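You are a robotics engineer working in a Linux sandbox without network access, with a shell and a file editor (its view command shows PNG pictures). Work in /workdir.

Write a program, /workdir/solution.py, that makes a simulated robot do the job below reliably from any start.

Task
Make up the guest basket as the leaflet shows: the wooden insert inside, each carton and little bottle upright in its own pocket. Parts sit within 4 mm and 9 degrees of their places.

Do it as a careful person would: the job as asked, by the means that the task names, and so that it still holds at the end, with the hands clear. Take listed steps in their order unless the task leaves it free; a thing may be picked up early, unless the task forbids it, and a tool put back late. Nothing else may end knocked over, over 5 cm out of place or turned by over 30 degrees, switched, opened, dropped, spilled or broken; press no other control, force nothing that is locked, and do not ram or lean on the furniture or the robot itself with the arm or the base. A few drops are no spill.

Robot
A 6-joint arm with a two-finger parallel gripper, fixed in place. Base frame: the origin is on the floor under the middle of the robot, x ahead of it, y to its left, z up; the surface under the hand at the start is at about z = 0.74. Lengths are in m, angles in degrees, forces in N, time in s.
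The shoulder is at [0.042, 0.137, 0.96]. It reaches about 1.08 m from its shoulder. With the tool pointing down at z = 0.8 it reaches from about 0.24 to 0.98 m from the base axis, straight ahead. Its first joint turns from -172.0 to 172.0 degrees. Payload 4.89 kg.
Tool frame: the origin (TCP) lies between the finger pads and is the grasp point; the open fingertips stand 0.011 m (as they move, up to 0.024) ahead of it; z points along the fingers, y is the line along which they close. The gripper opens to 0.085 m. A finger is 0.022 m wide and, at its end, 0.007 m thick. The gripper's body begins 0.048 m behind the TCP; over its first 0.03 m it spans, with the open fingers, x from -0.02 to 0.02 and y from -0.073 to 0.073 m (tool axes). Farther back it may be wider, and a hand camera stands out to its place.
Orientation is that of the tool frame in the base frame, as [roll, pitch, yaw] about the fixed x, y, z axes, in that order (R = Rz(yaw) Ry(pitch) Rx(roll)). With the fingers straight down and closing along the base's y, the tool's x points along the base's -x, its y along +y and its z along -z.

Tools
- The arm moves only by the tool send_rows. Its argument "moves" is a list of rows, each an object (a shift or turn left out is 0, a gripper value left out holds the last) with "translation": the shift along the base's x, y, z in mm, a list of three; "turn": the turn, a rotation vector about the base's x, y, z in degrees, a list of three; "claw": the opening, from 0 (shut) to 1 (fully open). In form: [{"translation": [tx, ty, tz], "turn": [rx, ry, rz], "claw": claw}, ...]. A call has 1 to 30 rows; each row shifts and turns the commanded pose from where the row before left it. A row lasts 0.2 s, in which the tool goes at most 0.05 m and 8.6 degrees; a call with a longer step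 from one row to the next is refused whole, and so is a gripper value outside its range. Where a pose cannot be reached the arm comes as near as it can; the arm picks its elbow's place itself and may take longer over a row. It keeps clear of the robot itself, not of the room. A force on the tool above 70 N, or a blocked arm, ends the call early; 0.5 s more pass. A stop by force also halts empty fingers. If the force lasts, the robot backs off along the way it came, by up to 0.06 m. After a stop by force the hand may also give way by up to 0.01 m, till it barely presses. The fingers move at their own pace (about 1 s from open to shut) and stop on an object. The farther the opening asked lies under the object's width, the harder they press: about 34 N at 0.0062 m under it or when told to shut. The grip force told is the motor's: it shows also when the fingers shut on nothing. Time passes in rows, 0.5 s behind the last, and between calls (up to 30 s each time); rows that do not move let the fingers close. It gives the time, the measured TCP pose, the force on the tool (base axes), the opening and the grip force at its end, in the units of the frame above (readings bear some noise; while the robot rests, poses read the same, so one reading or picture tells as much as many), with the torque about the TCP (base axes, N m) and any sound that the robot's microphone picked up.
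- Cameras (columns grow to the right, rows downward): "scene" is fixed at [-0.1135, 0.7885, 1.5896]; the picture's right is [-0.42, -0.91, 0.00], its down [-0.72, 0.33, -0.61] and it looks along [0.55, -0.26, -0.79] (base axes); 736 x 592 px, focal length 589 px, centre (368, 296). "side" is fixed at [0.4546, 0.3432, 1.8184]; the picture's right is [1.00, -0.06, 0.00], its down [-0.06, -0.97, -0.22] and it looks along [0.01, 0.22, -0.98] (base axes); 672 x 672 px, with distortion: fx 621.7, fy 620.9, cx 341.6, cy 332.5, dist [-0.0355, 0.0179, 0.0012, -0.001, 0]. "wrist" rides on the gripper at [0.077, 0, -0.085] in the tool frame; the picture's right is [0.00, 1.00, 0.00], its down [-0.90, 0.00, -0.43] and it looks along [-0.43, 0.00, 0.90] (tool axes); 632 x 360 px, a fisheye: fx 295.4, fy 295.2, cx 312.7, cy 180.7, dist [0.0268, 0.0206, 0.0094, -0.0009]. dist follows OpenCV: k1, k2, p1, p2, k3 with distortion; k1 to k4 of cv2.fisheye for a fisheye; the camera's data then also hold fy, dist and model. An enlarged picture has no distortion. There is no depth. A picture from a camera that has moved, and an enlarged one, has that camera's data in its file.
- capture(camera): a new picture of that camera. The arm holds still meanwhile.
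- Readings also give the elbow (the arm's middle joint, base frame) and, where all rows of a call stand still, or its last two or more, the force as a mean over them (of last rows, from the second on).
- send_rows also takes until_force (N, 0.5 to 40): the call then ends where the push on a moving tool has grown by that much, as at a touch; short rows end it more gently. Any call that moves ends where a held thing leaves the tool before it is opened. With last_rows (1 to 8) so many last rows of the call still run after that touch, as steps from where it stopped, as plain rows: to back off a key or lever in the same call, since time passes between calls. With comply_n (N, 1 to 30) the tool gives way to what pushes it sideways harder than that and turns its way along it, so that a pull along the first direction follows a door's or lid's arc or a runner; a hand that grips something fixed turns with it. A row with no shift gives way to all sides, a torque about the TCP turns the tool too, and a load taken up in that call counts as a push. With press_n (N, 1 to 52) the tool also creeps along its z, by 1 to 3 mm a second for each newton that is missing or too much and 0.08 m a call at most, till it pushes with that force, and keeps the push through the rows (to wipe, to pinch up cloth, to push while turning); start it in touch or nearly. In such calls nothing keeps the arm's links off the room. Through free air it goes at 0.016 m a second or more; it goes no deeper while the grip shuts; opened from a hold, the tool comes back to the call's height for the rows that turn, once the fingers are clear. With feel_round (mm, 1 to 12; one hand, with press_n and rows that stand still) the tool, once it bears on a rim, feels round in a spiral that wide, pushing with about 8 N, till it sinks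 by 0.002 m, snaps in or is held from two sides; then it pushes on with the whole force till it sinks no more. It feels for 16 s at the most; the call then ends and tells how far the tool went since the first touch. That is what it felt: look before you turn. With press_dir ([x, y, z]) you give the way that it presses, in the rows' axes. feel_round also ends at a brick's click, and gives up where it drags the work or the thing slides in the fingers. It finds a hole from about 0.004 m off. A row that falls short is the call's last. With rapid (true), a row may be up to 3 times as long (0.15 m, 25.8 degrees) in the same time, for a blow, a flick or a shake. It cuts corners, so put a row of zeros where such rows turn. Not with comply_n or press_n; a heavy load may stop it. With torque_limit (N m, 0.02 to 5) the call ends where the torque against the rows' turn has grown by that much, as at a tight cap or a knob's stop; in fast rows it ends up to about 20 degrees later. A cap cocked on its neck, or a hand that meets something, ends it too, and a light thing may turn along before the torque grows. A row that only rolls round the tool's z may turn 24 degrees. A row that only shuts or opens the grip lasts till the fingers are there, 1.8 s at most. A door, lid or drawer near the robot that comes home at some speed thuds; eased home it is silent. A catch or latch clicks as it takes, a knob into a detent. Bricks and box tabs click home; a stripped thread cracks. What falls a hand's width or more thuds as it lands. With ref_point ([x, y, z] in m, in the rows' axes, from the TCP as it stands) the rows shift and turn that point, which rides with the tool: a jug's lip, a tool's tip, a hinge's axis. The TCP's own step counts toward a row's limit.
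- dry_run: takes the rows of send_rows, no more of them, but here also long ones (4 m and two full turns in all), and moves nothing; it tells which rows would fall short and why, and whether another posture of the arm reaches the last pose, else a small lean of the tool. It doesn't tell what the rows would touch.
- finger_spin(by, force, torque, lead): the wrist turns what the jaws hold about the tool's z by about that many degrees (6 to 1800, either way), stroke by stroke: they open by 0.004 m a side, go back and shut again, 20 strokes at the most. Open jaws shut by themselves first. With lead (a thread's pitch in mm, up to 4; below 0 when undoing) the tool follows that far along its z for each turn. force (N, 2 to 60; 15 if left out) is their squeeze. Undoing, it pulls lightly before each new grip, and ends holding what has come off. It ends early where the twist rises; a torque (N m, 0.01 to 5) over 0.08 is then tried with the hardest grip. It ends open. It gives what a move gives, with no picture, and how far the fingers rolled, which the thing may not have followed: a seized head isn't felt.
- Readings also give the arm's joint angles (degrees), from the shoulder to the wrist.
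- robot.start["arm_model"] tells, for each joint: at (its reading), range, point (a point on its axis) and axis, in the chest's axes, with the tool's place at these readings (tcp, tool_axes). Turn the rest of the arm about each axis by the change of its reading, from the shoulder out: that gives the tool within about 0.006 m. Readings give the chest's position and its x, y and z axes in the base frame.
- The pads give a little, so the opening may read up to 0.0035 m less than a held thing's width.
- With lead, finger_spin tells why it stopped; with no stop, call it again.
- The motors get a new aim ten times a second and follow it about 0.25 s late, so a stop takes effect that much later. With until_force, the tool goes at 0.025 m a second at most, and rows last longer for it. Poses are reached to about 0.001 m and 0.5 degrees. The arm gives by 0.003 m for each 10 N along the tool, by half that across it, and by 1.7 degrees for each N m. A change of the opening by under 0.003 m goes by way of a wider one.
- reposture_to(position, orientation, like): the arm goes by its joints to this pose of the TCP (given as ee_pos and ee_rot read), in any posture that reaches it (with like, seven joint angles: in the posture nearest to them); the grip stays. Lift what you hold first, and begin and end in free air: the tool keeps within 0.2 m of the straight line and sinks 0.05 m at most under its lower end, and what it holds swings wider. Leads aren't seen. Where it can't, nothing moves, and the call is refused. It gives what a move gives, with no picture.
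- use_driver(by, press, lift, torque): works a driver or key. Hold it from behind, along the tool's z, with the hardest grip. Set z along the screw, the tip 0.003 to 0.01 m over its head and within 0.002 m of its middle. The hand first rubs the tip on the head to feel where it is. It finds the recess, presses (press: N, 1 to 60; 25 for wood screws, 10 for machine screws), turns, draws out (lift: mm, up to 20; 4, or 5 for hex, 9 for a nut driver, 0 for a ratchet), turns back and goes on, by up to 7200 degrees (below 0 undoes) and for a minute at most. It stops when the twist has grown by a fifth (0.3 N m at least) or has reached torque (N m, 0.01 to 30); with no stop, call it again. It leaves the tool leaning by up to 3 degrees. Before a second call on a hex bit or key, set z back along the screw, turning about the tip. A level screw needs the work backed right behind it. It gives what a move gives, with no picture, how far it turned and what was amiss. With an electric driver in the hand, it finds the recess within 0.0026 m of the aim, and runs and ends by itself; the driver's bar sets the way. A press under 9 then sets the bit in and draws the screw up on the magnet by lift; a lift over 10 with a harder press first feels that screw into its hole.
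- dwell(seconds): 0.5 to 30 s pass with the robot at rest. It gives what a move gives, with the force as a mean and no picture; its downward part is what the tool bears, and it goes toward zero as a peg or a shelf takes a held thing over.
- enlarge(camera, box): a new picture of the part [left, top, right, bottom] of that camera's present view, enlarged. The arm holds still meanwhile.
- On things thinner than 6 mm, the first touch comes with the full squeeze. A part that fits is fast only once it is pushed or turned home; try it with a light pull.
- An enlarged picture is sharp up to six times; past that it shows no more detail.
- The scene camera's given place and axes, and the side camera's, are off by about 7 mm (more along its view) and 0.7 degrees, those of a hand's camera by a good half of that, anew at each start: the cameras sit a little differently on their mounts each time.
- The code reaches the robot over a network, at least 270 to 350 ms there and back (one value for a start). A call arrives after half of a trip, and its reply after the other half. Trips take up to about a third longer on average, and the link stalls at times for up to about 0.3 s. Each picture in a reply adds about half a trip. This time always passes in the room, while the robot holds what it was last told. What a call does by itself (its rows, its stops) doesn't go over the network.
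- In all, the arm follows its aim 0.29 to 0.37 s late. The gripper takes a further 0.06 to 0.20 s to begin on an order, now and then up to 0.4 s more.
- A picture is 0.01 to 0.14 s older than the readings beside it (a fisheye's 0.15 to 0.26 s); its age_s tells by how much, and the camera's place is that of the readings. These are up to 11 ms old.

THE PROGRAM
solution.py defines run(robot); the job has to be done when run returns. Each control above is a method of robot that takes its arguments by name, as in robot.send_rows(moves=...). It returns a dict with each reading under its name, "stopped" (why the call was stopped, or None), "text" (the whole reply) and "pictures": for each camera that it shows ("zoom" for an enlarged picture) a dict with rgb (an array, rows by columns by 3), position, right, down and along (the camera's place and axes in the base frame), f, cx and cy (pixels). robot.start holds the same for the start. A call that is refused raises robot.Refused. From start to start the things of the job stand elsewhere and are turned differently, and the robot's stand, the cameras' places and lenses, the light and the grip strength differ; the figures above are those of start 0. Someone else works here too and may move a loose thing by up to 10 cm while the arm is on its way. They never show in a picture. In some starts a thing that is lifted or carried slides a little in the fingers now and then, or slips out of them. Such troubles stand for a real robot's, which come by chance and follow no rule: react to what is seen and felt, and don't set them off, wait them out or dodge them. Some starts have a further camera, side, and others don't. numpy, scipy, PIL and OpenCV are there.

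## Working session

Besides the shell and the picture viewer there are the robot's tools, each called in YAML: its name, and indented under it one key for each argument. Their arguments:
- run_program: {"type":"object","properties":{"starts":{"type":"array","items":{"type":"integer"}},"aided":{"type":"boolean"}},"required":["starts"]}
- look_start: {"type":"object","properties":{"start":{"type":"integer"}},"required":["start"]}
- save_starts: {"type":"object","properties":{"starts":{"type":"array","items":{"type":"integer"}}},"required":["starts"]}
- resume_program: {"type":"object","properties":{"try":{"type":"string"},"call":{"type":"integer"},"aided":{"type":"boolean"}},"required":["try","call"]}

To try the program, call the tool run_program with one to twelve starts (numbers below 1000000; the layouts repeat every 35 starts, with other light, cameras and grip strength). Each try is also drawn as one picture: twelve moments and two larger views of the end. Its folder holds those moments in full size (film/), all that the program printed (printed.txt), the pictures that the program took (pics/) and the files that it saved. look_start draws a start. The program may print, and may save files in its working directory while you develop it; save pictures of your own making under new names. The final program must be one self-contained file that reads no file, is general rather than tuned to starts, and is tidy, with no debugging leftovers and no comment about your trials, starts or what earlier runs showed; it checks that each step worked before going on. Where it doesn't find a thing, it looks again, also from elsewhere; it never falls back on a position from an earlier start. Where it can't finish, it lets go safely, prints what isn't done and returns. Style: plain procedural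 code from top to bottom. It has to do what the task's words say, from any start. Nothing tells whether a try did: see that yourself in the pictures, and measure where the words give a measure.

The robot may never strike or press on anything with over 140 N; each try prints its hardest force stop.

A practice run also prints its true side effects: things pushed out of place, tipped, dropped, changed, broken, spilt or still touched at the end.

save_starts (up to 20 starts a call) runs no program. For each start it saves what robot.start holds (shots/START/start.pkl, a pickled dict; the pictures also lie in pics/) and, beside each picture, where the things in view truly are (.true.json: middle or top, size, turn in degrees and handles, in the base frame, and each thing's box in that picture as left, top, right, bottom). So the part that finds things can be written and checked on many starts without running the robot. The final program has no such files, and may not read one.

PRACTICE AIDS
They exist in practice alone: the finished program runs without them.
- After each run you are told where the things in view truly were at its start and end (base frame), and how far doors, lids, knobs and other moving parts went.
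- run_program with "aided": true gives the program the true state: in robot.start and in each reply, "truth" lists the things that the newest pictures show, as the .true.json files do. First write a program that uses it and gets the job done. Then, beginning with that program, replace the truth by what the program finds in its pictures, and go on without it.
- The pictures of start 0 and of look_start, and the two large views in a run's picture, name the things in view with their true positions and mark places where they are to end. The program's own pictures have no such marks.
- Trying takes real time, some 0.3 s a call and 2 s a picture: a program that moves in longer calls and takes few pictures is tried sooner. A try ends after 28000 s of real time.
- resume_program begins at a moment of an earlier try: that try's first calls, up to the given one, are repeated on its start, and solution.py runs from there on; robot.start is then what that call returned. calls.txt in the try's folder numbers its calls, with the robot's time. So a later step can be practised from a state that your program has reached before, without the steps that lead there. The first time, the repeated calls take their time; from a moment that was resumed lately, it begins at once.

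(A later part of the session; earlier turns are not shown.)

```bash
cd /workdir && cat build.sh && ./build.sh final && wc -l solution.py && grep -n "note" solution.py | head; awk 'length>120' solution.py | wc -l; sed -n 1,330p solution.py
```

```text
#!/bin/bash
# build.sh dev|final
cd /workdir
cat src/{a_model,b_motion,c_camera,c2_looks,c3_fit,c4_find,d_plan,f_task}.py > tmp/all.py
if [ "$1" = dev ]; then cat tmp/all.py dev/overlay.py > solution.py; else grep -v '^ *note(' tmp/all.py > solution.py; fi
python3 -m pyflakes solution.py 2>/dev/null; python3 -c "import ast;ast.parse(open('solution.py').read())"; wc solution.py
 1741 10829 83088 solution.py
1741 solution.py
0
"""Make up the guest basket: the insert, then the bottles, the small cartons and the long cartons.

Lengths are in mm and angles in degrees. A pose is a 4 x 4 matrix in the base frame. Each thing has
its origin in the middle of its foot, z up along it and x along its width.
"""
from functools import lru_cache
from itertools import permutations, product

import cv2
import numpy as np
from scipy.spatial.transform import Rotation

TABLE = 740.0
CARRY = TABLE + 102.0  # nothing that stands on the table reaches this high, the leaflet aside

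BOTTLES = {"shampoo": "green", "conditioner": "pink", "bath gel": "orange", "lotion": "white"}
CARTONS = {"soap": ("cream", 53.7, 17.8, 51.8), "shower cap": ("blue", 53.7, 17.8, 71.8),
           "dental kit": ("teal", 35.7, 16.8, 191.7), "comb": ("red", 30.7, 15.8, 191.7)}
POCKETS = {"shampoo": (-47, -24), "conditioner": (-16, -48), "bath gel": (16, -48), "lotion": (47, -24),
           "soap": (-41, 12), "shower cap": (41, 12), "dental kit": (-22.5, 48), "comb": (20.5, 48)}
STEPS = [["insert"], ["shampoo", "conditioner", "bath gel", "lotion"], ["soap", "shower cap"],
         ["dental kit", "comb"]]
THINGS = ["basket", "insert", *list(CARTONS)[::-1], *BOTTLES]  # the easiest to find come first
BAND = 9.7  # height of a carton's coloured end
INSERT_TOP, POCKET_FLOOR, BASKET_FLOOR = 26.0, 4.0, 5.0
LEAFLET_SLOPE = 60.0
UP = np.array([0, 0, 1.0])

world = {}  # the pose of each thing whose place is known
lost = {}  # where each missing thing was last
state = {}  # the robot, its last readings, what it holds and its cameras' calibration


# ---------------------------------------------------------------- poses

def frame(at=(0, 0, 0), turn=(0, 0, 0)):
    pose = np.eye(4)
    pose[:3, :3] = cv2.Rodrigues(np.radians(np.asarray(turn, float)))[0]
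    pose[:3, 3] = at
    return pose


def inverse(pose):
    back = np.eye(4)
    back[:3, :3] = pose[:3, :3].T
    back[:3, 3] = -pose[:3, :3].T @ pose[:3, 3]
    return back


def moved(pose, points):
    return np.asarray(points, float) @ pose[:3, :3].T + pose[:3, 3]


def shifted(pose, by):
    pose = pose.copy()
    pose[:3, 3] += by
    return pose


def raised(pose, by):
    return shifted(pose, (0, 0, by))


def turn_between(a, b):
    return Rotation.from_matrix(b[:3, :3] @ a[:3, :3].T).as_rotvec(degrees=True)


def between(a, b, part):
    pose = frame(turn=turn_between(a, b) * part) @ a
    pose[:3, 3] = a[:3, 3] + (b[:3, 3] - a[:3, 3]) * part
    return pose


def size(vector):
    return float(np.linalg.norm(vector))


def unit(vectors):
    return vectors / (np.linalg.norm(vectors, axis=-1, keepdims=True) + 1e-12)


def wrapped(angle, period=360.0):
    return (angle + period / 2) % period - period / 2


def heading(vector):
    return float(np.degrees(np.arctan2(vector[1], vector[0])))


def lean(a, b=np.eye(4)):
    """The angle between the z axes of two poses."""
    return float(np.degrees(np.arccos(np.clip(a[:3, 2] @ b[:3, 2], -1, 1))))


# ---------------------------------------------------------------- the arm

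AXIS = np.array([60.0, 0.0, 960.0])
UPPER_ARM, FOREARM, OFFSET, WRIST, HAND = 425.0, 392.0, 134.0, 100.0, 242.0
LOWEST = np.array([-165, -90, 13, -60, 15, -170])
HIGHEST = np.array([165, 108, 150, 265, 165, 170])
DOWN = frame(turn=(0, 180, 0))


def joints(tool):
    """The six joint angles for a pose of the tool, with the elbow up; None if it is out of range."""
    z = tool[:3, 2]
    wrist = tool[:3, 3] - HAND * z - AXIS
    span = np.hypot(wrist[0], wrist[1])
    if span < 2 * OFFSET:
        return None
    swing = np.arctan2(wrist[1], wrist[0]) - np.arcsin(OFFSET / span)
    out = np.array([np.cos(swing), np.sin(swing), 0])
    pitch = np.arctan2(-z @ out, -z[2])
    a, b = wrist @ out - WRIST * np.cos(pitch), wrist[2] + WRIST * np.sin(pitch)
    cosine = (a * a + b * b - UPPER_ARM ** 2 - FOREARM ** 2) / (2 * UPPER_ARM * FOREARM)
    if abs(cosine) > 1:
        return None
    elbow = np.arccos(cosine)
    shoulder = np.arctan2(a, b) - np.arctan2(FOREARM * np.sin(elbow), UPPER_ARM + FOREARM * cosine)
    back = np.array([0, 0, np.sin(pitch)]) - out * np.cos(pitch)
    roll = np.arctan2(-back @ tool[:3, 1], back @ tool[:3, 0])
    side = np.arccos(np.clip(z[1] * out[0] - z[0] * out[1], -1, 1))
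    return np.degrees([swing, shoulder, elbow, shoulder + elbow - pitch, side, roll])


def reachable(tool, slack=0.0):
    angles = joints(tool)
    return angles is not None and (angles > LOWEST - slack).all() and (angles < HIGHEST + slack).all()


def arm_frames(angles):
    """The poses of the elbow, the two wrist housings and the tool."""
    elbow = frame(AXIS, (0, 0, angles[0])) @ frame(turn=(0, angles[1], 0)) @ frame((0, 0, UPPER_ARM))
    first = elbow @ frame(turn=(0, angles[2], 0)) @ frame((0, 0, FOREARM), (0, -angles[3], 0))
    second = first @ frame((0, OFFSET, 0), (90 - angles[4], 0, 0))
    return elbow, first, second, second @ frame((WRIST, 0, -HAND)) @ DOWN @ frame(turn=(0, 0, angles[5]))


# ---------------------------------------------------------------- shapes

def is_long(name):
    return name in CARTONS and CARTONS[name][3] > 100


def block(x, y, z, kind="box"):
    ends = np.array([x, y, z], float)
    return kind, frame(ends.mean(axis=1)), np.abs(ends[:, 1] - ends[:, 0]) / 2


def rod(radius, z, y=0.0):
    return block((-radius, radius), (y - radius, y + radius), z, "rod")


@lru_cache(None)
def solids(name):
    """The room that a thing takes up, as solids: (kind, pose, half sizes), or a bowl's section for the sizes."""
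    if name in BOTTLES:
        return [rod(12.1, (0, 55))]
    if name in CARTONS:
        _, width, depth, height = CARTONS[name]
        return [block((-width / 2, width / 2), (-depth / 2, depth / 2), (0, height))]
    if name == "insert":
        return [rod(79, (0, INSERT_TOP)), rod(9.5, (INSERT_TOP, 66), 12)]
    if name == "basket":
        places = [frame((107.2 * s, 4.5 * s, 82), (0, 0, -8.2)) @ frame(turn=(90, 0, 0)) for s in (-1, 1)]
        handles = [("rod", place, np.array([7, 7, 36.9])) for place in places]
        return [("bowl", frame(), np.array([[0, 0], [86, 0], [96, 25], [104.5, 58]]))] + handles
    board = frame(turn=(LEAFLET_SLOPE, 0, 0)) @ frame((0, 152, -2))
    stand = [block((-210, 210), (y, 193), (0, y * 1.7)) for y in (40, 80, 120)]
    return [("box", board, np.array([210.0, 152, 3]))] + stand


@lru_cache(None)
def obstacles(name):
    """A thing's solids; the basket's handles count with their posts and the room between those."""
    if name != "basket":
        return solids(name)
    handles = [("box", frame((107 * s, 4.5 * s, 71), (0, 0, -8)), np.array([8.0, 45, 18])) for s in (-1, 1)]
    return solids(name)[:1] + handles


def fingertip(opening):
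    """How far the fingertips stand ahead of the TCP."""
    return float(np.sqrt(57.0 ** 2 - (opening / 2 - 5.5) ** 2) - 32.5)


def hand_solids(opening, tip):
    """The fingers first, then the rest of the hand, in the tool frame."""
    half = opening / 2
    parts = []
    for x, y, z in [((-11, 11), (half, half + 7), (tip - 38, tip)),
                    ((-7.5, 7.5), (half + 7, half + 13.5), (tip - 42, tip - 6)),
                    ((-16, 16), (half, half + 33), (tip - 58, tip - 41)),
                    ((-18, 18), (min(half, 10), half / 2 + 52), (-65, tip - 58)),
                    ((-15, 15), (30, half / 5 + 66), (-97, -65))]:
        parts += [block(x, y, z), block(x, (-y[0], -y[1]), z)]
    return parts + [block((-20, 20), (-40, 40), (-105, -48)), rod(39, (-215, -100)),
                    block((-56, -30), (-17, 17), (-124, -81)), block((38, 70), (-10, 10), (-128, -100)),
                    ("box", frame((83, 0, -97), (0, -25.5, 0)), np.array([13.0, 14, 13]))]


def distance(solid, points):
    """How far points lie outside a solid, given in the solid's thing's frame."""
    kind, pose, half = solid
    local = (points - pose[:3, 3]) @ pose[:3, :3]
    if kind == "bowl":
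        section = np.stack([np.hypot(local[:, 0], local[:, 1]), local[:, 2]], axis=1)
        gaps = []
        for a, b in zip(half, half[1:]):
            along = np.clip((section - a) @ (b - a) / ((b - a) @ (b - a)), 0, 1)
            gaps.append(np.linalg.norm(section - a - along[:, None] * (b - a), axis=1))
        return np.min(gaps, axis=0) - BASKET_FLOOR
    over = np.abs(local) - half
    if kind == "rod":
        over = np.stack([np.hypot(local[:, 0], local[:, 1]) - half[0], over[:, 2]], axis=1)
    return np.linalg.norm(np.maximum(over, 0), axis=1) + np.minimum(over.max(axis=1), 0)


def depth_outside(name, pose, points):
    local = moved(inverse(pose), points)
    return np.min([distance(solid, local) for solid in solids(name)], axis=0)


def skin(solid, spacing):
    """Points on the surface of a box or rod, with their normals."""
    kind, pose, half = solid
    grids = [np.linspace(-h, h, int(2 * h / spacing) + 2) for h in half]
    points, normals = [], []
    for axis in range(3) if kind == "box" else [2]:
        for sign in (-1, 1):
            face = np.stack(np.meshgrid(*[[sign * half[axis]] if k == axis else grids[k] for k in range(3)]), -1)
            face = face.reshape(-1, 3)
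            if kind == "rod":
                face = face[np.hypot(face[:, 0], face[:, 1]) < half[0]]
            points.append(face)
            normals.append(np.tile(np.eye(3)[axis] * sign, (len(face), 1)))
    if kind == "rod":
        ring = circle(int(2 * np.pi * half[0] / spacing) + 4)
        points += [ring * half[0] + (0, 0, z) for z in grids[2]]
        normals += [ring] * len(grids[2])
    return moved(pose, np.vstack(points)), np.vstack(normals) @ pose[:3, :3].T


def circle(count):
    angles = (np.arange(count) + 0.5) * 2 * np.pi / count
    return np.stack([np.cos(angles), np.sin(angles), 0 * angles], axis=1)


@lru_cache(None)
def hull(name):
    return np.vstack([skin(solid, 9 if name == "insert" else 6)[0] for solid in solids(name)])


@lru_cache(None)
def hand_hull(opening, width):
    """Points on the hand as it closes from the opening to the width, each with a margin of its own."""
    points, margins = [], []
    for index, solid in enumerate(hand_solids(opening, fingertip(width))):
        points.append(skin(solid, 5 if index < 4 else 13)[0])
        margins.append(np.full(len(points[-1]), 0.0 if index < 4 else 2.0 if index < 6 else 5.0))
    return np.vstack(points), np.concatenate(margins)


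def middle(name, pose):
    _, centre, _ = solids(name)[0]
    return moved(pose, centre[:3, 3])


@lru_cache(None)
def extent(name):
    """The radius of a ball round a thing's middle that holds it."""
    kind, _, half = solids(name)[0]
    return {"basket": 150.0, "insert": 82.0, "leaflet": 290.0}.get(name, size(half[1:] if kind == "rod" else half))


def gap_to(name, pose, points, margins=0.0):
    """The least distance of points, less their margins, to a thing; 20 if it is more."""
    away = points - middle(name, pose)
    near = np.einsum("ij,ij->i", away, away) < (extent(name) + 20 + margins) ** 2
    if not near.any():
        return 20.0
    local = moved(inverse(pose), points[near])
    margins = np.broadcast_to(margins, len(points))[near]
    return min([20.0] + [float((distance(solid, local) - margins).min()) for solid in obstacles(name)])


def gap(points, margins=0.0, skip=()):
    return min([20.0] + [gap_to(name, pose, points, margins) for name, pose in world.items() if name not in skip])


def arm_points(tool):
    """Points along the middle of the arm."""
    elbow, first, second, _ = arm_frames(joints(tool))
    return np.vstack([moved(first, [(0, y, 0) for y in (-25, 25, 75)]),
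                      moved(second, [(x, 0, 0) for x in (-25, 25, 60)] + [(WRIST, 0, z) for z in (-25, 25)]),
                      np.linspace(first[:3, 3], elbow[:3, 3], 8)[1:]])


def robot_points(tool, opening, width):
    """Points on the hand and the arm, with their margins."""
    (points, margins), links = hand_hull(round(opening), round(width)), arm_points(tool)
    return np.vstack([moved(tool, points), links]), np.concatenate([margins, np.full(len(links), 60.0)])


# ---------------------------------------------------------------- moving

def read(reply):
    """Take in the readings, and notice if the held thing is gone. Gives the reason if the arm was stopped."""
    state["tool"] = frame(np.array(reply["ee_pos"]) * 1000,
                          Rotation.from_euler("xyz", reply["ee_rot"], degrees=True).as_rotvec(degrees=True))
    state["opening"] = reply["opening"] * 1000
    if state["held"] and (state["opening"] < 8 or "left the tool" in (reply["stopped"] or "")):
        lost[state["held"]] = middle(state["held"], state["tool"] @ state["grip"])
        state["held"] = None
    return reply["stopped"]


def send(rows, **options):
    try:
        return read(state["robot"].send_rows(moves=rows, **options))
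    except state["robot"].Refused as refusal:
        return str(refusal) or "refused"


def paced(leg, step):
    """Poses along a leg, one for each row, easing in and out."""
    efforts = [max(size(b[:3, 3] - a[:3, 3]) / step, size(turn_between(a, b)) / min(7.5, step / 2))
               for a, b in zip(leg, leg[1:])]
    marks = np.concatenate([[0], np.cumsum(efforts)]) + np.arange(len(leg)) * 1e-9
    count = 1
```

```bash
cd /workdir && sed -n 330,700p solution.py
```

```text
    count = 1
    while True:
        speeds = np.minimum(1, 0.4 * np.minimum(np.arange(count) + 1, count - np.arange(count)))
        if speeds.sum() >= marks[-1]:
            break
        count += 1
    stages = np.interp(np.cumsum(speeds) / speeds.sum() * marks[-1], marks, np.arange(len(leg)))
    passed = np.minimum(stages.astype(int), len(leg) - 2)
    return [between(leg[index], leg[index + 1], stage - index) for stage, index in zip(stages, passed)]


def follow(legs, step=44.0, opening=None, **options):
    """Go along the legs, each a list of poses. True if the arm was not stopped."""
    poses = [state["aim"]]
    for leg in legs:
        poses += paced([poses[-1]] + list(leg), step)
    rows = [{"translation": (b[:3, 3] - a[:3, 3]).tolist(), "turn": turn_between(a, b).tolist()}
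            for a, b in zip(poses, poses[1:])]
    if opening is not None:
        rows[0]["claw"] = min(1.0, opening / 85)
    if not options:
        rows.append({"translation": [0, 0, 0]})
    free = not any(send(rows[first:first + 30], **options) for first in range(0, len(rows), 30))
    # Rows count from the arm's aim. The readings scatter round that, so they correct it only in part.
    arrived = free and size((state["tool"] - poses[-1])[:3, 3]) < 3 and size(turn_between(state["tool"], poses[-1])) < 2
    state["arrivals"] = min(state["arrivals"] + 1, 5) if arrived else 1
    state["aim"] = between(poses[-1], state["tool"], 1 / state["arrivals"])
    return free


def feel(target, force, step=5.0):
    """Go straight to a pose, stopping at a touch. True if nothing was touched."""
    return follow([[target]], step=step, until_force=force)


def withdraw(by):
    follow([[shifted(state["aim"], by)]], step=16)


def set_fingers(opening):
    send([{"claw": min(1.0, opening / 85)}])


def load_at(tool):
    """Points on the held thing."""
    return moved(tool @ state["grip"], hull(state["held"]))


def moving_points(tool):
    """Points on the robot and on what it holds."""
    points, margins = robot_points(tool, state["opening"], state["opening"])
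    if not state["held"]:
        return points, margins
    load = load_at(tool)
    return np.vstack([points, load]), np.concatenate([margins, np.zeros(len(load))])


def underside(tool):
    points, margins = moving_points(tool)
    return float((points[:, 2] - margins).min())


def crossing(corners, ends):
    """The poses from corner to corner, each a set of joint angles, at carrying height; None if they aren't clear.

    The ends come with the room that there is at each, since the way can't be much roomier next to them.
    """
    steps = np.vstack([corners[0]] + [np.linspace(a, b, int(np.abs((b - a) / (1.6, 2, 2, 4, 4, 5)).max()) + 2)[1:]
                                      for a, b in zip(corners, corners[1:])])
    way = [arm_frames(angles)[3] for angles in steps]
    for index in sorted(range(len(way)), key=lambda index: index % 5):
        if not reachable(way[index], slack=4):
            return None
        pose = way[index] = raised(way[index], max(0, CARRY - underside(way[index])))
        needed = min([10] + [room - 0.5 + size((pose - end)[:2, 3]) / 6 + size(turn_between(pose, end)) / 4
                             for end, room in ends])
        if not reachable(pose, slack=4) or gap(*moving_points(pose)) < needed:
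            return None
    return way


def route(target):
    """Up, across and down to a pose, as directly as is clear; None if no such way is found."""
    ends, lifts = [], []
    for end in (state["tool"], target):
        if joints(end) is None:
            return None
        rises = {max(0, CARRY + lift - underside(end)) for lift in (0, 30, 65, 115, 170, 230, 300)}
        lifts.append([joints(raised(end, rise)) for rise in rises if reachable(raised(end, rise), slack=4)])
        ends.append((end, gap(*moving_points(end))))
    direct, random = list(product(*lifts)), np.random.default_rng(0)
    bent = [(a, (a + b) / 2 + random.normal(size=6) * (15, 15, 15, 20, 20, 40), b) for a, b in (direct * 200)[:200]]
    first, last = joints(state["tool"]), joints(target)
    for ways in (direct, bent):
        for corners in sorted(ways, key=lambda way: np.linalg.norm(np.diff([first, *way, last], axis=0), axis=1).sum()):
            way = crossing(corners, ends)
            if way:
                return [way[:1], way[1:], [target]]
    return None


def travel(target, opening=None):
    """Go to a pose over everything on the table. True if the tool got there."""
    legs = route(target)
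    if legs is None:
        return False
    ends = [state["tool"]] + [leg[-1] for leg in legs]
    legs = [leg for leg, a, b in zip(legs, ends, ends[1:]) if len(leg) > 1 or size(b[:3, 3] - a[:3, 3]) > 0.5]
    return follow(legs, 36 if state["held"] else 44, opening) and size((state["tool"] - target)[:3, 3]) < 10


# ---------------------------------------------------------------- the cameras

MOUNT = frame((77, 0, -84.5), (0, -25.5, 0)) @ frame(turn=(0, 0, 90))  # the hand's camera, as built
MOUNT_DOUBTS = {"wrist": np.diag([4, 4, 4, 0.4, 0.4, 0.4]), "scene": np.diag([10, 10, 15, 0.8, 0.8, 0.8])}
SCENE_PLAY = np.diag([0.5, 0.5, 0, 0, 0, 0])


def given_pose(picture):
    pose = frame(np.array(picture["position"]) * 1000)
    pose[:3, :3] = Rotation.from_matrix(np.stack([picture[axis] for axis in ("right", "down", "along")], 1)).as_matrix()
    return pose


def enlarged(source, box):
    reply = state["robot"].enlarge(camera=source, box=[int(value) for value in box])
    return make_view(source, reply["pictures"]["zoom"])


def wrist_view():
    rows, columns = state["robot"].start["pictures"]["wrist"]["rgb"].shape[:2]
    return enlarged("wrist", [(columns - rows) / 2, 0, (columns + rows) / 2, rows])


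def scene_view(points=None):
    """The scene camera's picture: all of it, or enlarged round these points."""
    whole = state["robot"].start["pictures"]["scene"]
    rows, columns = whole["rgb"].shape[:2]
    if points is None:
        return enlarged("scene", [0, 0, columns, rows])
    lens = {"f": whole["f"], "centre": np.array([whole["cx"], whole["cy"]])}
    pixels = pixels_of(lens, moved(inverse(state["mounts"]["scene"]), points))
    half = min(max(62, np.ptp(pixels, axis=0).max() / 2 + 15), rows / 2)
    centre = np.clip((pixels.min(axis=0) + pixels.max(axis=0)) / 2, half, (columns - half, rows - half))
    return enlarged("scene", [*(centre - half), *(centre + half)])


def make_view(source, picture):
    """A picture made ready for measuring, with the robot's state when it was taken."""
    view = {"source": source, "tool": state["tool"], "held": state["held"], "f": picture["f"],
            "centre": np.array([picture["cx"], picture["cy"]]) - 0.5, "tones": tones(source, picture["rgb"]),
            "soft": cv2.GaussianBlur(picture["rgb"].astype(np.float32), (0, 0), 0.7)}
    view["clear"] = clear_of_robot(view, picture["rgb"].shape[:2])
    return view


def preview(source, tool):
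    """A coarse view without a picture, to tell what a camera would see with the tool at this pose."""
    f, centre = 110.0, np.array([75, 75])
    if source == "scene":
        whole = state["robot"].start["pictures"]["scene"]
        f, centre = whole["f"] / 2, np.array(whole["rgb"].shape[1::-1]) // 4
    view = {"source": source, "tool": tool, "held": state["held"], "f": f, "centre": centre}
    view["clear"] = clear_of_robot(view, 2 * centre[::-1])
    return view


def camera(view):
    mount = state["mounts"][view["source"]]
    return view["tool"] @ mount if view["source"] == "wrist" else mount


def pixels_of(view, local):
    return local[..., :2] / np.maximum(local[..., 2:], 5.0) * view["f"] + view["centre"]


def project(view, points):
    return pixels_of(view, moved(inverse(camera(view)), points))


def clear_of_robot(view, shape):
    """The part of a picture that the robot doesn't cover."""
    mask = np.ones(shape, np.uint8)
    hand = hand_solids(state["opening"], fingertip(state["opening"]))
    parts = [moved(view["tool"], skin(solid, 8)[0]) for solid in hand]
    if view["source"] == "wrist":
        parts = parts[:11]
    elif joints(view["tool"]) is not None:
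        ring = 65 * circle(16) @ camera(view)[:3, :3].T
        parts += [centre + ring for centre in arm_points(view["tool"])]
    for points in parts:
        local = moved(inverse(camera(view)), points)
        pixels = np.round(pixels_of(view, local[local[:, 2] > 20])).astype(np.int32)
        if len(pixels):
            cv2.fillConvexPoly(mask, cv2.convexHull(pixels), 0)
    mask[[0, -1]] = mask[:, [0, -1]] = 0
    return cv2.erode(mask, np.ones((7, 7), np.uint8))


def lookup(image, pixels):
    rows, columns = image.shape[:2]
    cells = np.round(pixels).astype(int)
    return image[np.clip(cells[..., 1], 0, rows - 1), np.clip(cells[..., 0], 0, columns - 1)]


def in_sight(view, points, skip=()):
    """Which points lie in the picture with nothing known in front of them."""
    seen = lookup(view["clear"], project(view, points)) > 0
    things = dict(world, **({view["held"]: view["tool"] @ state["grip"]} if view["held"] else {}))
    ways, along = unit(camera(view)[:3, 3] - points), np.arange(2, 260, 5.0)
    for name, pose in things.items():
        passing = np.linalg.norm(np.cross(middle(name, pose) - points, ways), axis=1) < extent(name)
        tested = np.flatnonzero(seen & passing)
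        if name in skip or not len(tested):
            continue
        rays = points[tested, None] + ways[tested, None] * along[:, None]
        room = depth_outside(name, pose, rays.reshape(-1, 3)).reshape(len(tested), -1)
        seen[tested] = (room > np.minimum(along / 12 - 0.5, 1.5)).all(axis=1)
    return seen


def aimed(point, azimuth, elevation, range_=0.0, roll=0.0):
    """The tool's pose that has the hand's camera look at a point, from the given direction and range."""
    eye = frame(point, (0, 0, azimuth)) @ frame(turn=(0, elevation - 90, 0)) @ frame((0, 0, range_))
    return eye @ DOWN @ frame(turn=(0, 0, 90 + roll)) @ inverse(MOUNT)


def look(points, range_, earlier=()):
    """The earlier views and one more, from a clear place unlike theirs that shows most of these points."""
    centre, now, blank = points.mean(axis=0), joints(state["tool"]), preview("wrist", state["tool"])
    options = []
    for turn, elevation, farther in product(range(-150, 151, 30), (82, 68, 54), (0, 1)):
        tool = aimed(centre, heading(centre - AXIS) + turn, elevation, range_ + 90 * farther)
        if not reachable(tool) or underside(tool) < TABLE + 25 or gap(*moving_points(tool)) < 15:
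            continue
        alike = sum(max(0, 1 - size(turn_between(tool, view["tool"])) / 70) for view in earlier)
        hidden = 1 - in_sight(dict(blank, tool=tool), points).mean()
        effort = np.abs(joints(tool) - now).max() / 400 + abs(joints(tool)[5]) / 900
        options.append((2 * hidden + alike + effort + abs(elevation - 68) / 200 + farther / 2, len(options), tool))
    for _, _, tool in sorted(options)[:8]:
        if travel(tool):
            return [*earlier, wrist_view()]
    return list(earlier)


# ---------------------------------------------------------------- what things look like

# Each colour as logarithms against the table's white: its range of brightness, its palest and its
# deepest tint (red over green, green over blue), and how far a tint may stray from those.
COLOURS = {
    "white": (-1.0, 0.5, 0.0, 0.0, 0.04, 0.09, 0.05), "cream": (-0.7, 0.2, 0.035, 0.13, 0.06, 0.22, 0.035),
    "dark": (-4.0, -1.15, 0.0, -0.02, 0.24, 0.31, 0.09), "black": (-4.0, -0.8, 0.0, -0.02, 0.07, 0.1, 0.07),
    "blue": (-1.8, -0.2, -0.2, -0.25, -0.4, -0.5, 0.12), "teal": (-2.0, -0.3, -0.35, 0.0, -0.9, 0.03, 0.12),
    "red": (-1.9, -0.3, 0.55, 0.12, 0.9, 0.28, 0.1), "green": (-2.4, -0.5, -0.09, 0.35, -0.16, 1.2, 0.12),
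    "pink": (-2.1, -0.2, 0.3, -0.08, 0.6, -0.09, 0.1), "orange": (-2.2, -0.3, 0.3, 0.5, 0.44, 1.4, 0.06),
    "wood": (-1.4, -0.3, 0.15, 0.17, 0.21, 0.33, 0.05), "cane": (-1.6, -0.2, 0.17, 0.42, 0.28, 1.0, 0.07),
    "handle": (-1.2, -0.1, 0.12, 0.32, 0.18, 0.52, 0.05), "print": (-4.0, -0.55, 0.0, 0.0, 0.2, 0.3, 0.2)}
DOTS = {"green": (-26.35, -13.4, -64.65, -32.9), "pink": (-9.3, -28.0, -22.95, -68.9),
        "orange": (9.3, -28.0, 22.95, -68.9), "white": (26.35, -13.4, 64.65, -32.9)}
DRAWINGS = [(-150, 193, 30), (-50, 193, 30), (50, 193, 30), (149, 193, 30), (-27, 58, 36), (125, 65, 52)]


def tones(source, rgb):
    """Each pixel's brightness and tint against the table's white."""
    logs = np.log(cv2.GaussianBlur(rgb.astype(np.float32), (0, 0), 0.8) + 6)
    found = np.dstack([logs.mean(axis=2), logs[..., 0] - logs[..., 1], logs[..., 1] - logs[..., 2]])
    dimmest = logs.min(axis=2)
    low, high = np.percentile(dimmest, (88, 97))
    white = np.median(found[(dimmest >= low) & (dimmest <= high)], axis=0)
    state["casts"][source].append(white[1:])
    return found - np.float32([white[0], *np.median(state["casts"][source], axis=0)])


def likeness(view, colour):
    """How well each pixel goes with a colour, from 0 to 1."""
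    if colour not in view:
        low, high, *tints, stray = COLOURS[colour]
        light, tint = view["tones"][..., 0], view["tones"][..., 1:] - np.float32(tints[:2])
        deeper = np.float32(tints[2:]) - np.float32(tints[:2])
        tint -= np.clip(tint @ deeper / (deeper @ deeper), 0, 1)[..., None] * deeper
        off = (tint ** 2).sum(axis=2) / stray ** 2 + (light - np.clip(light, low, high)) ** 2 / 0.3 ** 2
        view[colour] = (1 / (1 + off ** 2)).astype(np.float16)
    return view[colour]


@lru_cache(None)
def painted(name):
    """A thing as boxes and rods, each with its colour; the one that tells it apart comes first."""
    if name in BOTTLES:
        parts = [(rod(12.0, (0.7, 40.3)), BOTTLES[name]), (rod(11.5, (40.3, 54.3)), "black")]
        return parts[::-1] if BOTTLES[name] == "white" else parts
    if name in CARTONS:
        colour, width, depth, height = CARTONS[name]
        section = (-width / 2, width / 2), (-depth / 2, depth / 2)
        return [(block(*section, (height - BAND, height)), colour), (block(*section, (0, height - BAND)), "dark")]
    if name == "insert":
        return [(rod(79, (0, INSERT_TOP)), "wood")]
    if name == "basket":
        return [(handle, "handle") for handle in solids(name)[1:]]
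    return [(solids(name)[0], "white")]


def edge(points, face, beyond, outward, along):
    """Rows for points on an edge, which shows where its face is seen and the face beyond it is not."""
    return np.stack(np.broadcast_arrays(points, face, beyond, outward, along), axis=-2).reshape(-1, 5, 3)


def crease(points, face, beyond):
    face, beyond = np.broadcast_arrays(face, beyond)
    return edge(points, face, beyond, unit(face + beyond), unit(np.cross(face, beyond)))


def stripe(points, face, outward):
    return edge(points, face, -np.asarray(face), outward, np.cross(face, outward))


def flanks(centres, first, second, radius, facets):
    """The edges of a round bar, as those of one with many facets."""
    def normal(angles):
        return first[:, None] * np.cos(angles)[:, None] + second[:, None] * np.sin(angles)[:, None]

    angles, half = np.arange(facets) * 2 * np.pi / facets, np.pi / facets
    points = centres[:, None] + radius * normal(angles)
    return np.vstack([crease(points, normal(angles + s), normal(angles - s)) for s in (-half, half)])


def spaced(half, spacing):
    count = max(2, round(2 * half / spacing))
    return ((np.arange(count) + 0.5) / count * 2 - 1)[:, None] * half


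def edges_of(solid, spacing, facets):
    """The rows for all edges of a box or rod."""
    kind, pose, half = solid
    x, y, z = axes = np.eye(3)
    rows = []
    if kind == "box":
        for i, j, k in permutations(range(3)):
            for face, beyond in product((axes[i], -axes[i]), (axes[j], -axes[j])):
                rows.append(crease((face + beyond) * half + spaced(half[k], spacing) * axes[k], face, beyond))
    else:
        ring = circle(max(10, round(2 * np.pi * half[0] / spacing)))
        for end in (z, -z):
            rows += [crease(ring * half[0] + end * half, *pair) for pair in ((end, ring), (ring, end))]
        rows.append(flanks(spaced(half[2], spacing) * z, x[None], y[None], half[0], facets))
    rows = np.vstack(rows) @ pose[:3, :3].T
    rows[:, 0] += pose[:3, 3]
    return rows


@lru_cache(None)
def edges(name, fine):
    """All of a thing's edges, as (colour on their inner side, rows)."""
    spacing = (2.5 if fine else 7) * max(1, extent(name) / 60) ** 0.6
    facets, up, found = 32 if fine else 8, np.array([0, 0, 1.0]), []
    for solid, colour in painted(name):
        rows = edges_of(solid, spacing, facets)
        for other, _ in painted(name):
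            if other is not solid:
                rows = rows[distance(other, rows[:, 0] + rows[:, 1] - rows[:, 2]) > 0]
                joined = distance(other, rows[:, 0] - rows[:, 1] + rows[:, 2]) < 0
                rows[joined, 0] -= rows[joined, 1] * np.maximum(distance(other, rows[joined, 0]), 0)[:, None]
                rows[joined] = stripe(rows[joined, 0], rows[joined, 1], rows[joined, 2])
        found.append((colour, rows))
    ring = circle(16 if fine else 4)
    if name == "insert":
        for colour, (x, y, outer_x, outer_y) in DOTS.items():
            found.append((colour, np.vstack([stripe(ring * 5.5 + (x, y, INSERT_TOP), up, ring),
                                             stripe(ring * 4.5 + (outer_x, outer_y, INSERT_TOP), up, ring)])))
    if name == "basket":
        ring = circle(120 if fine else 32)
```

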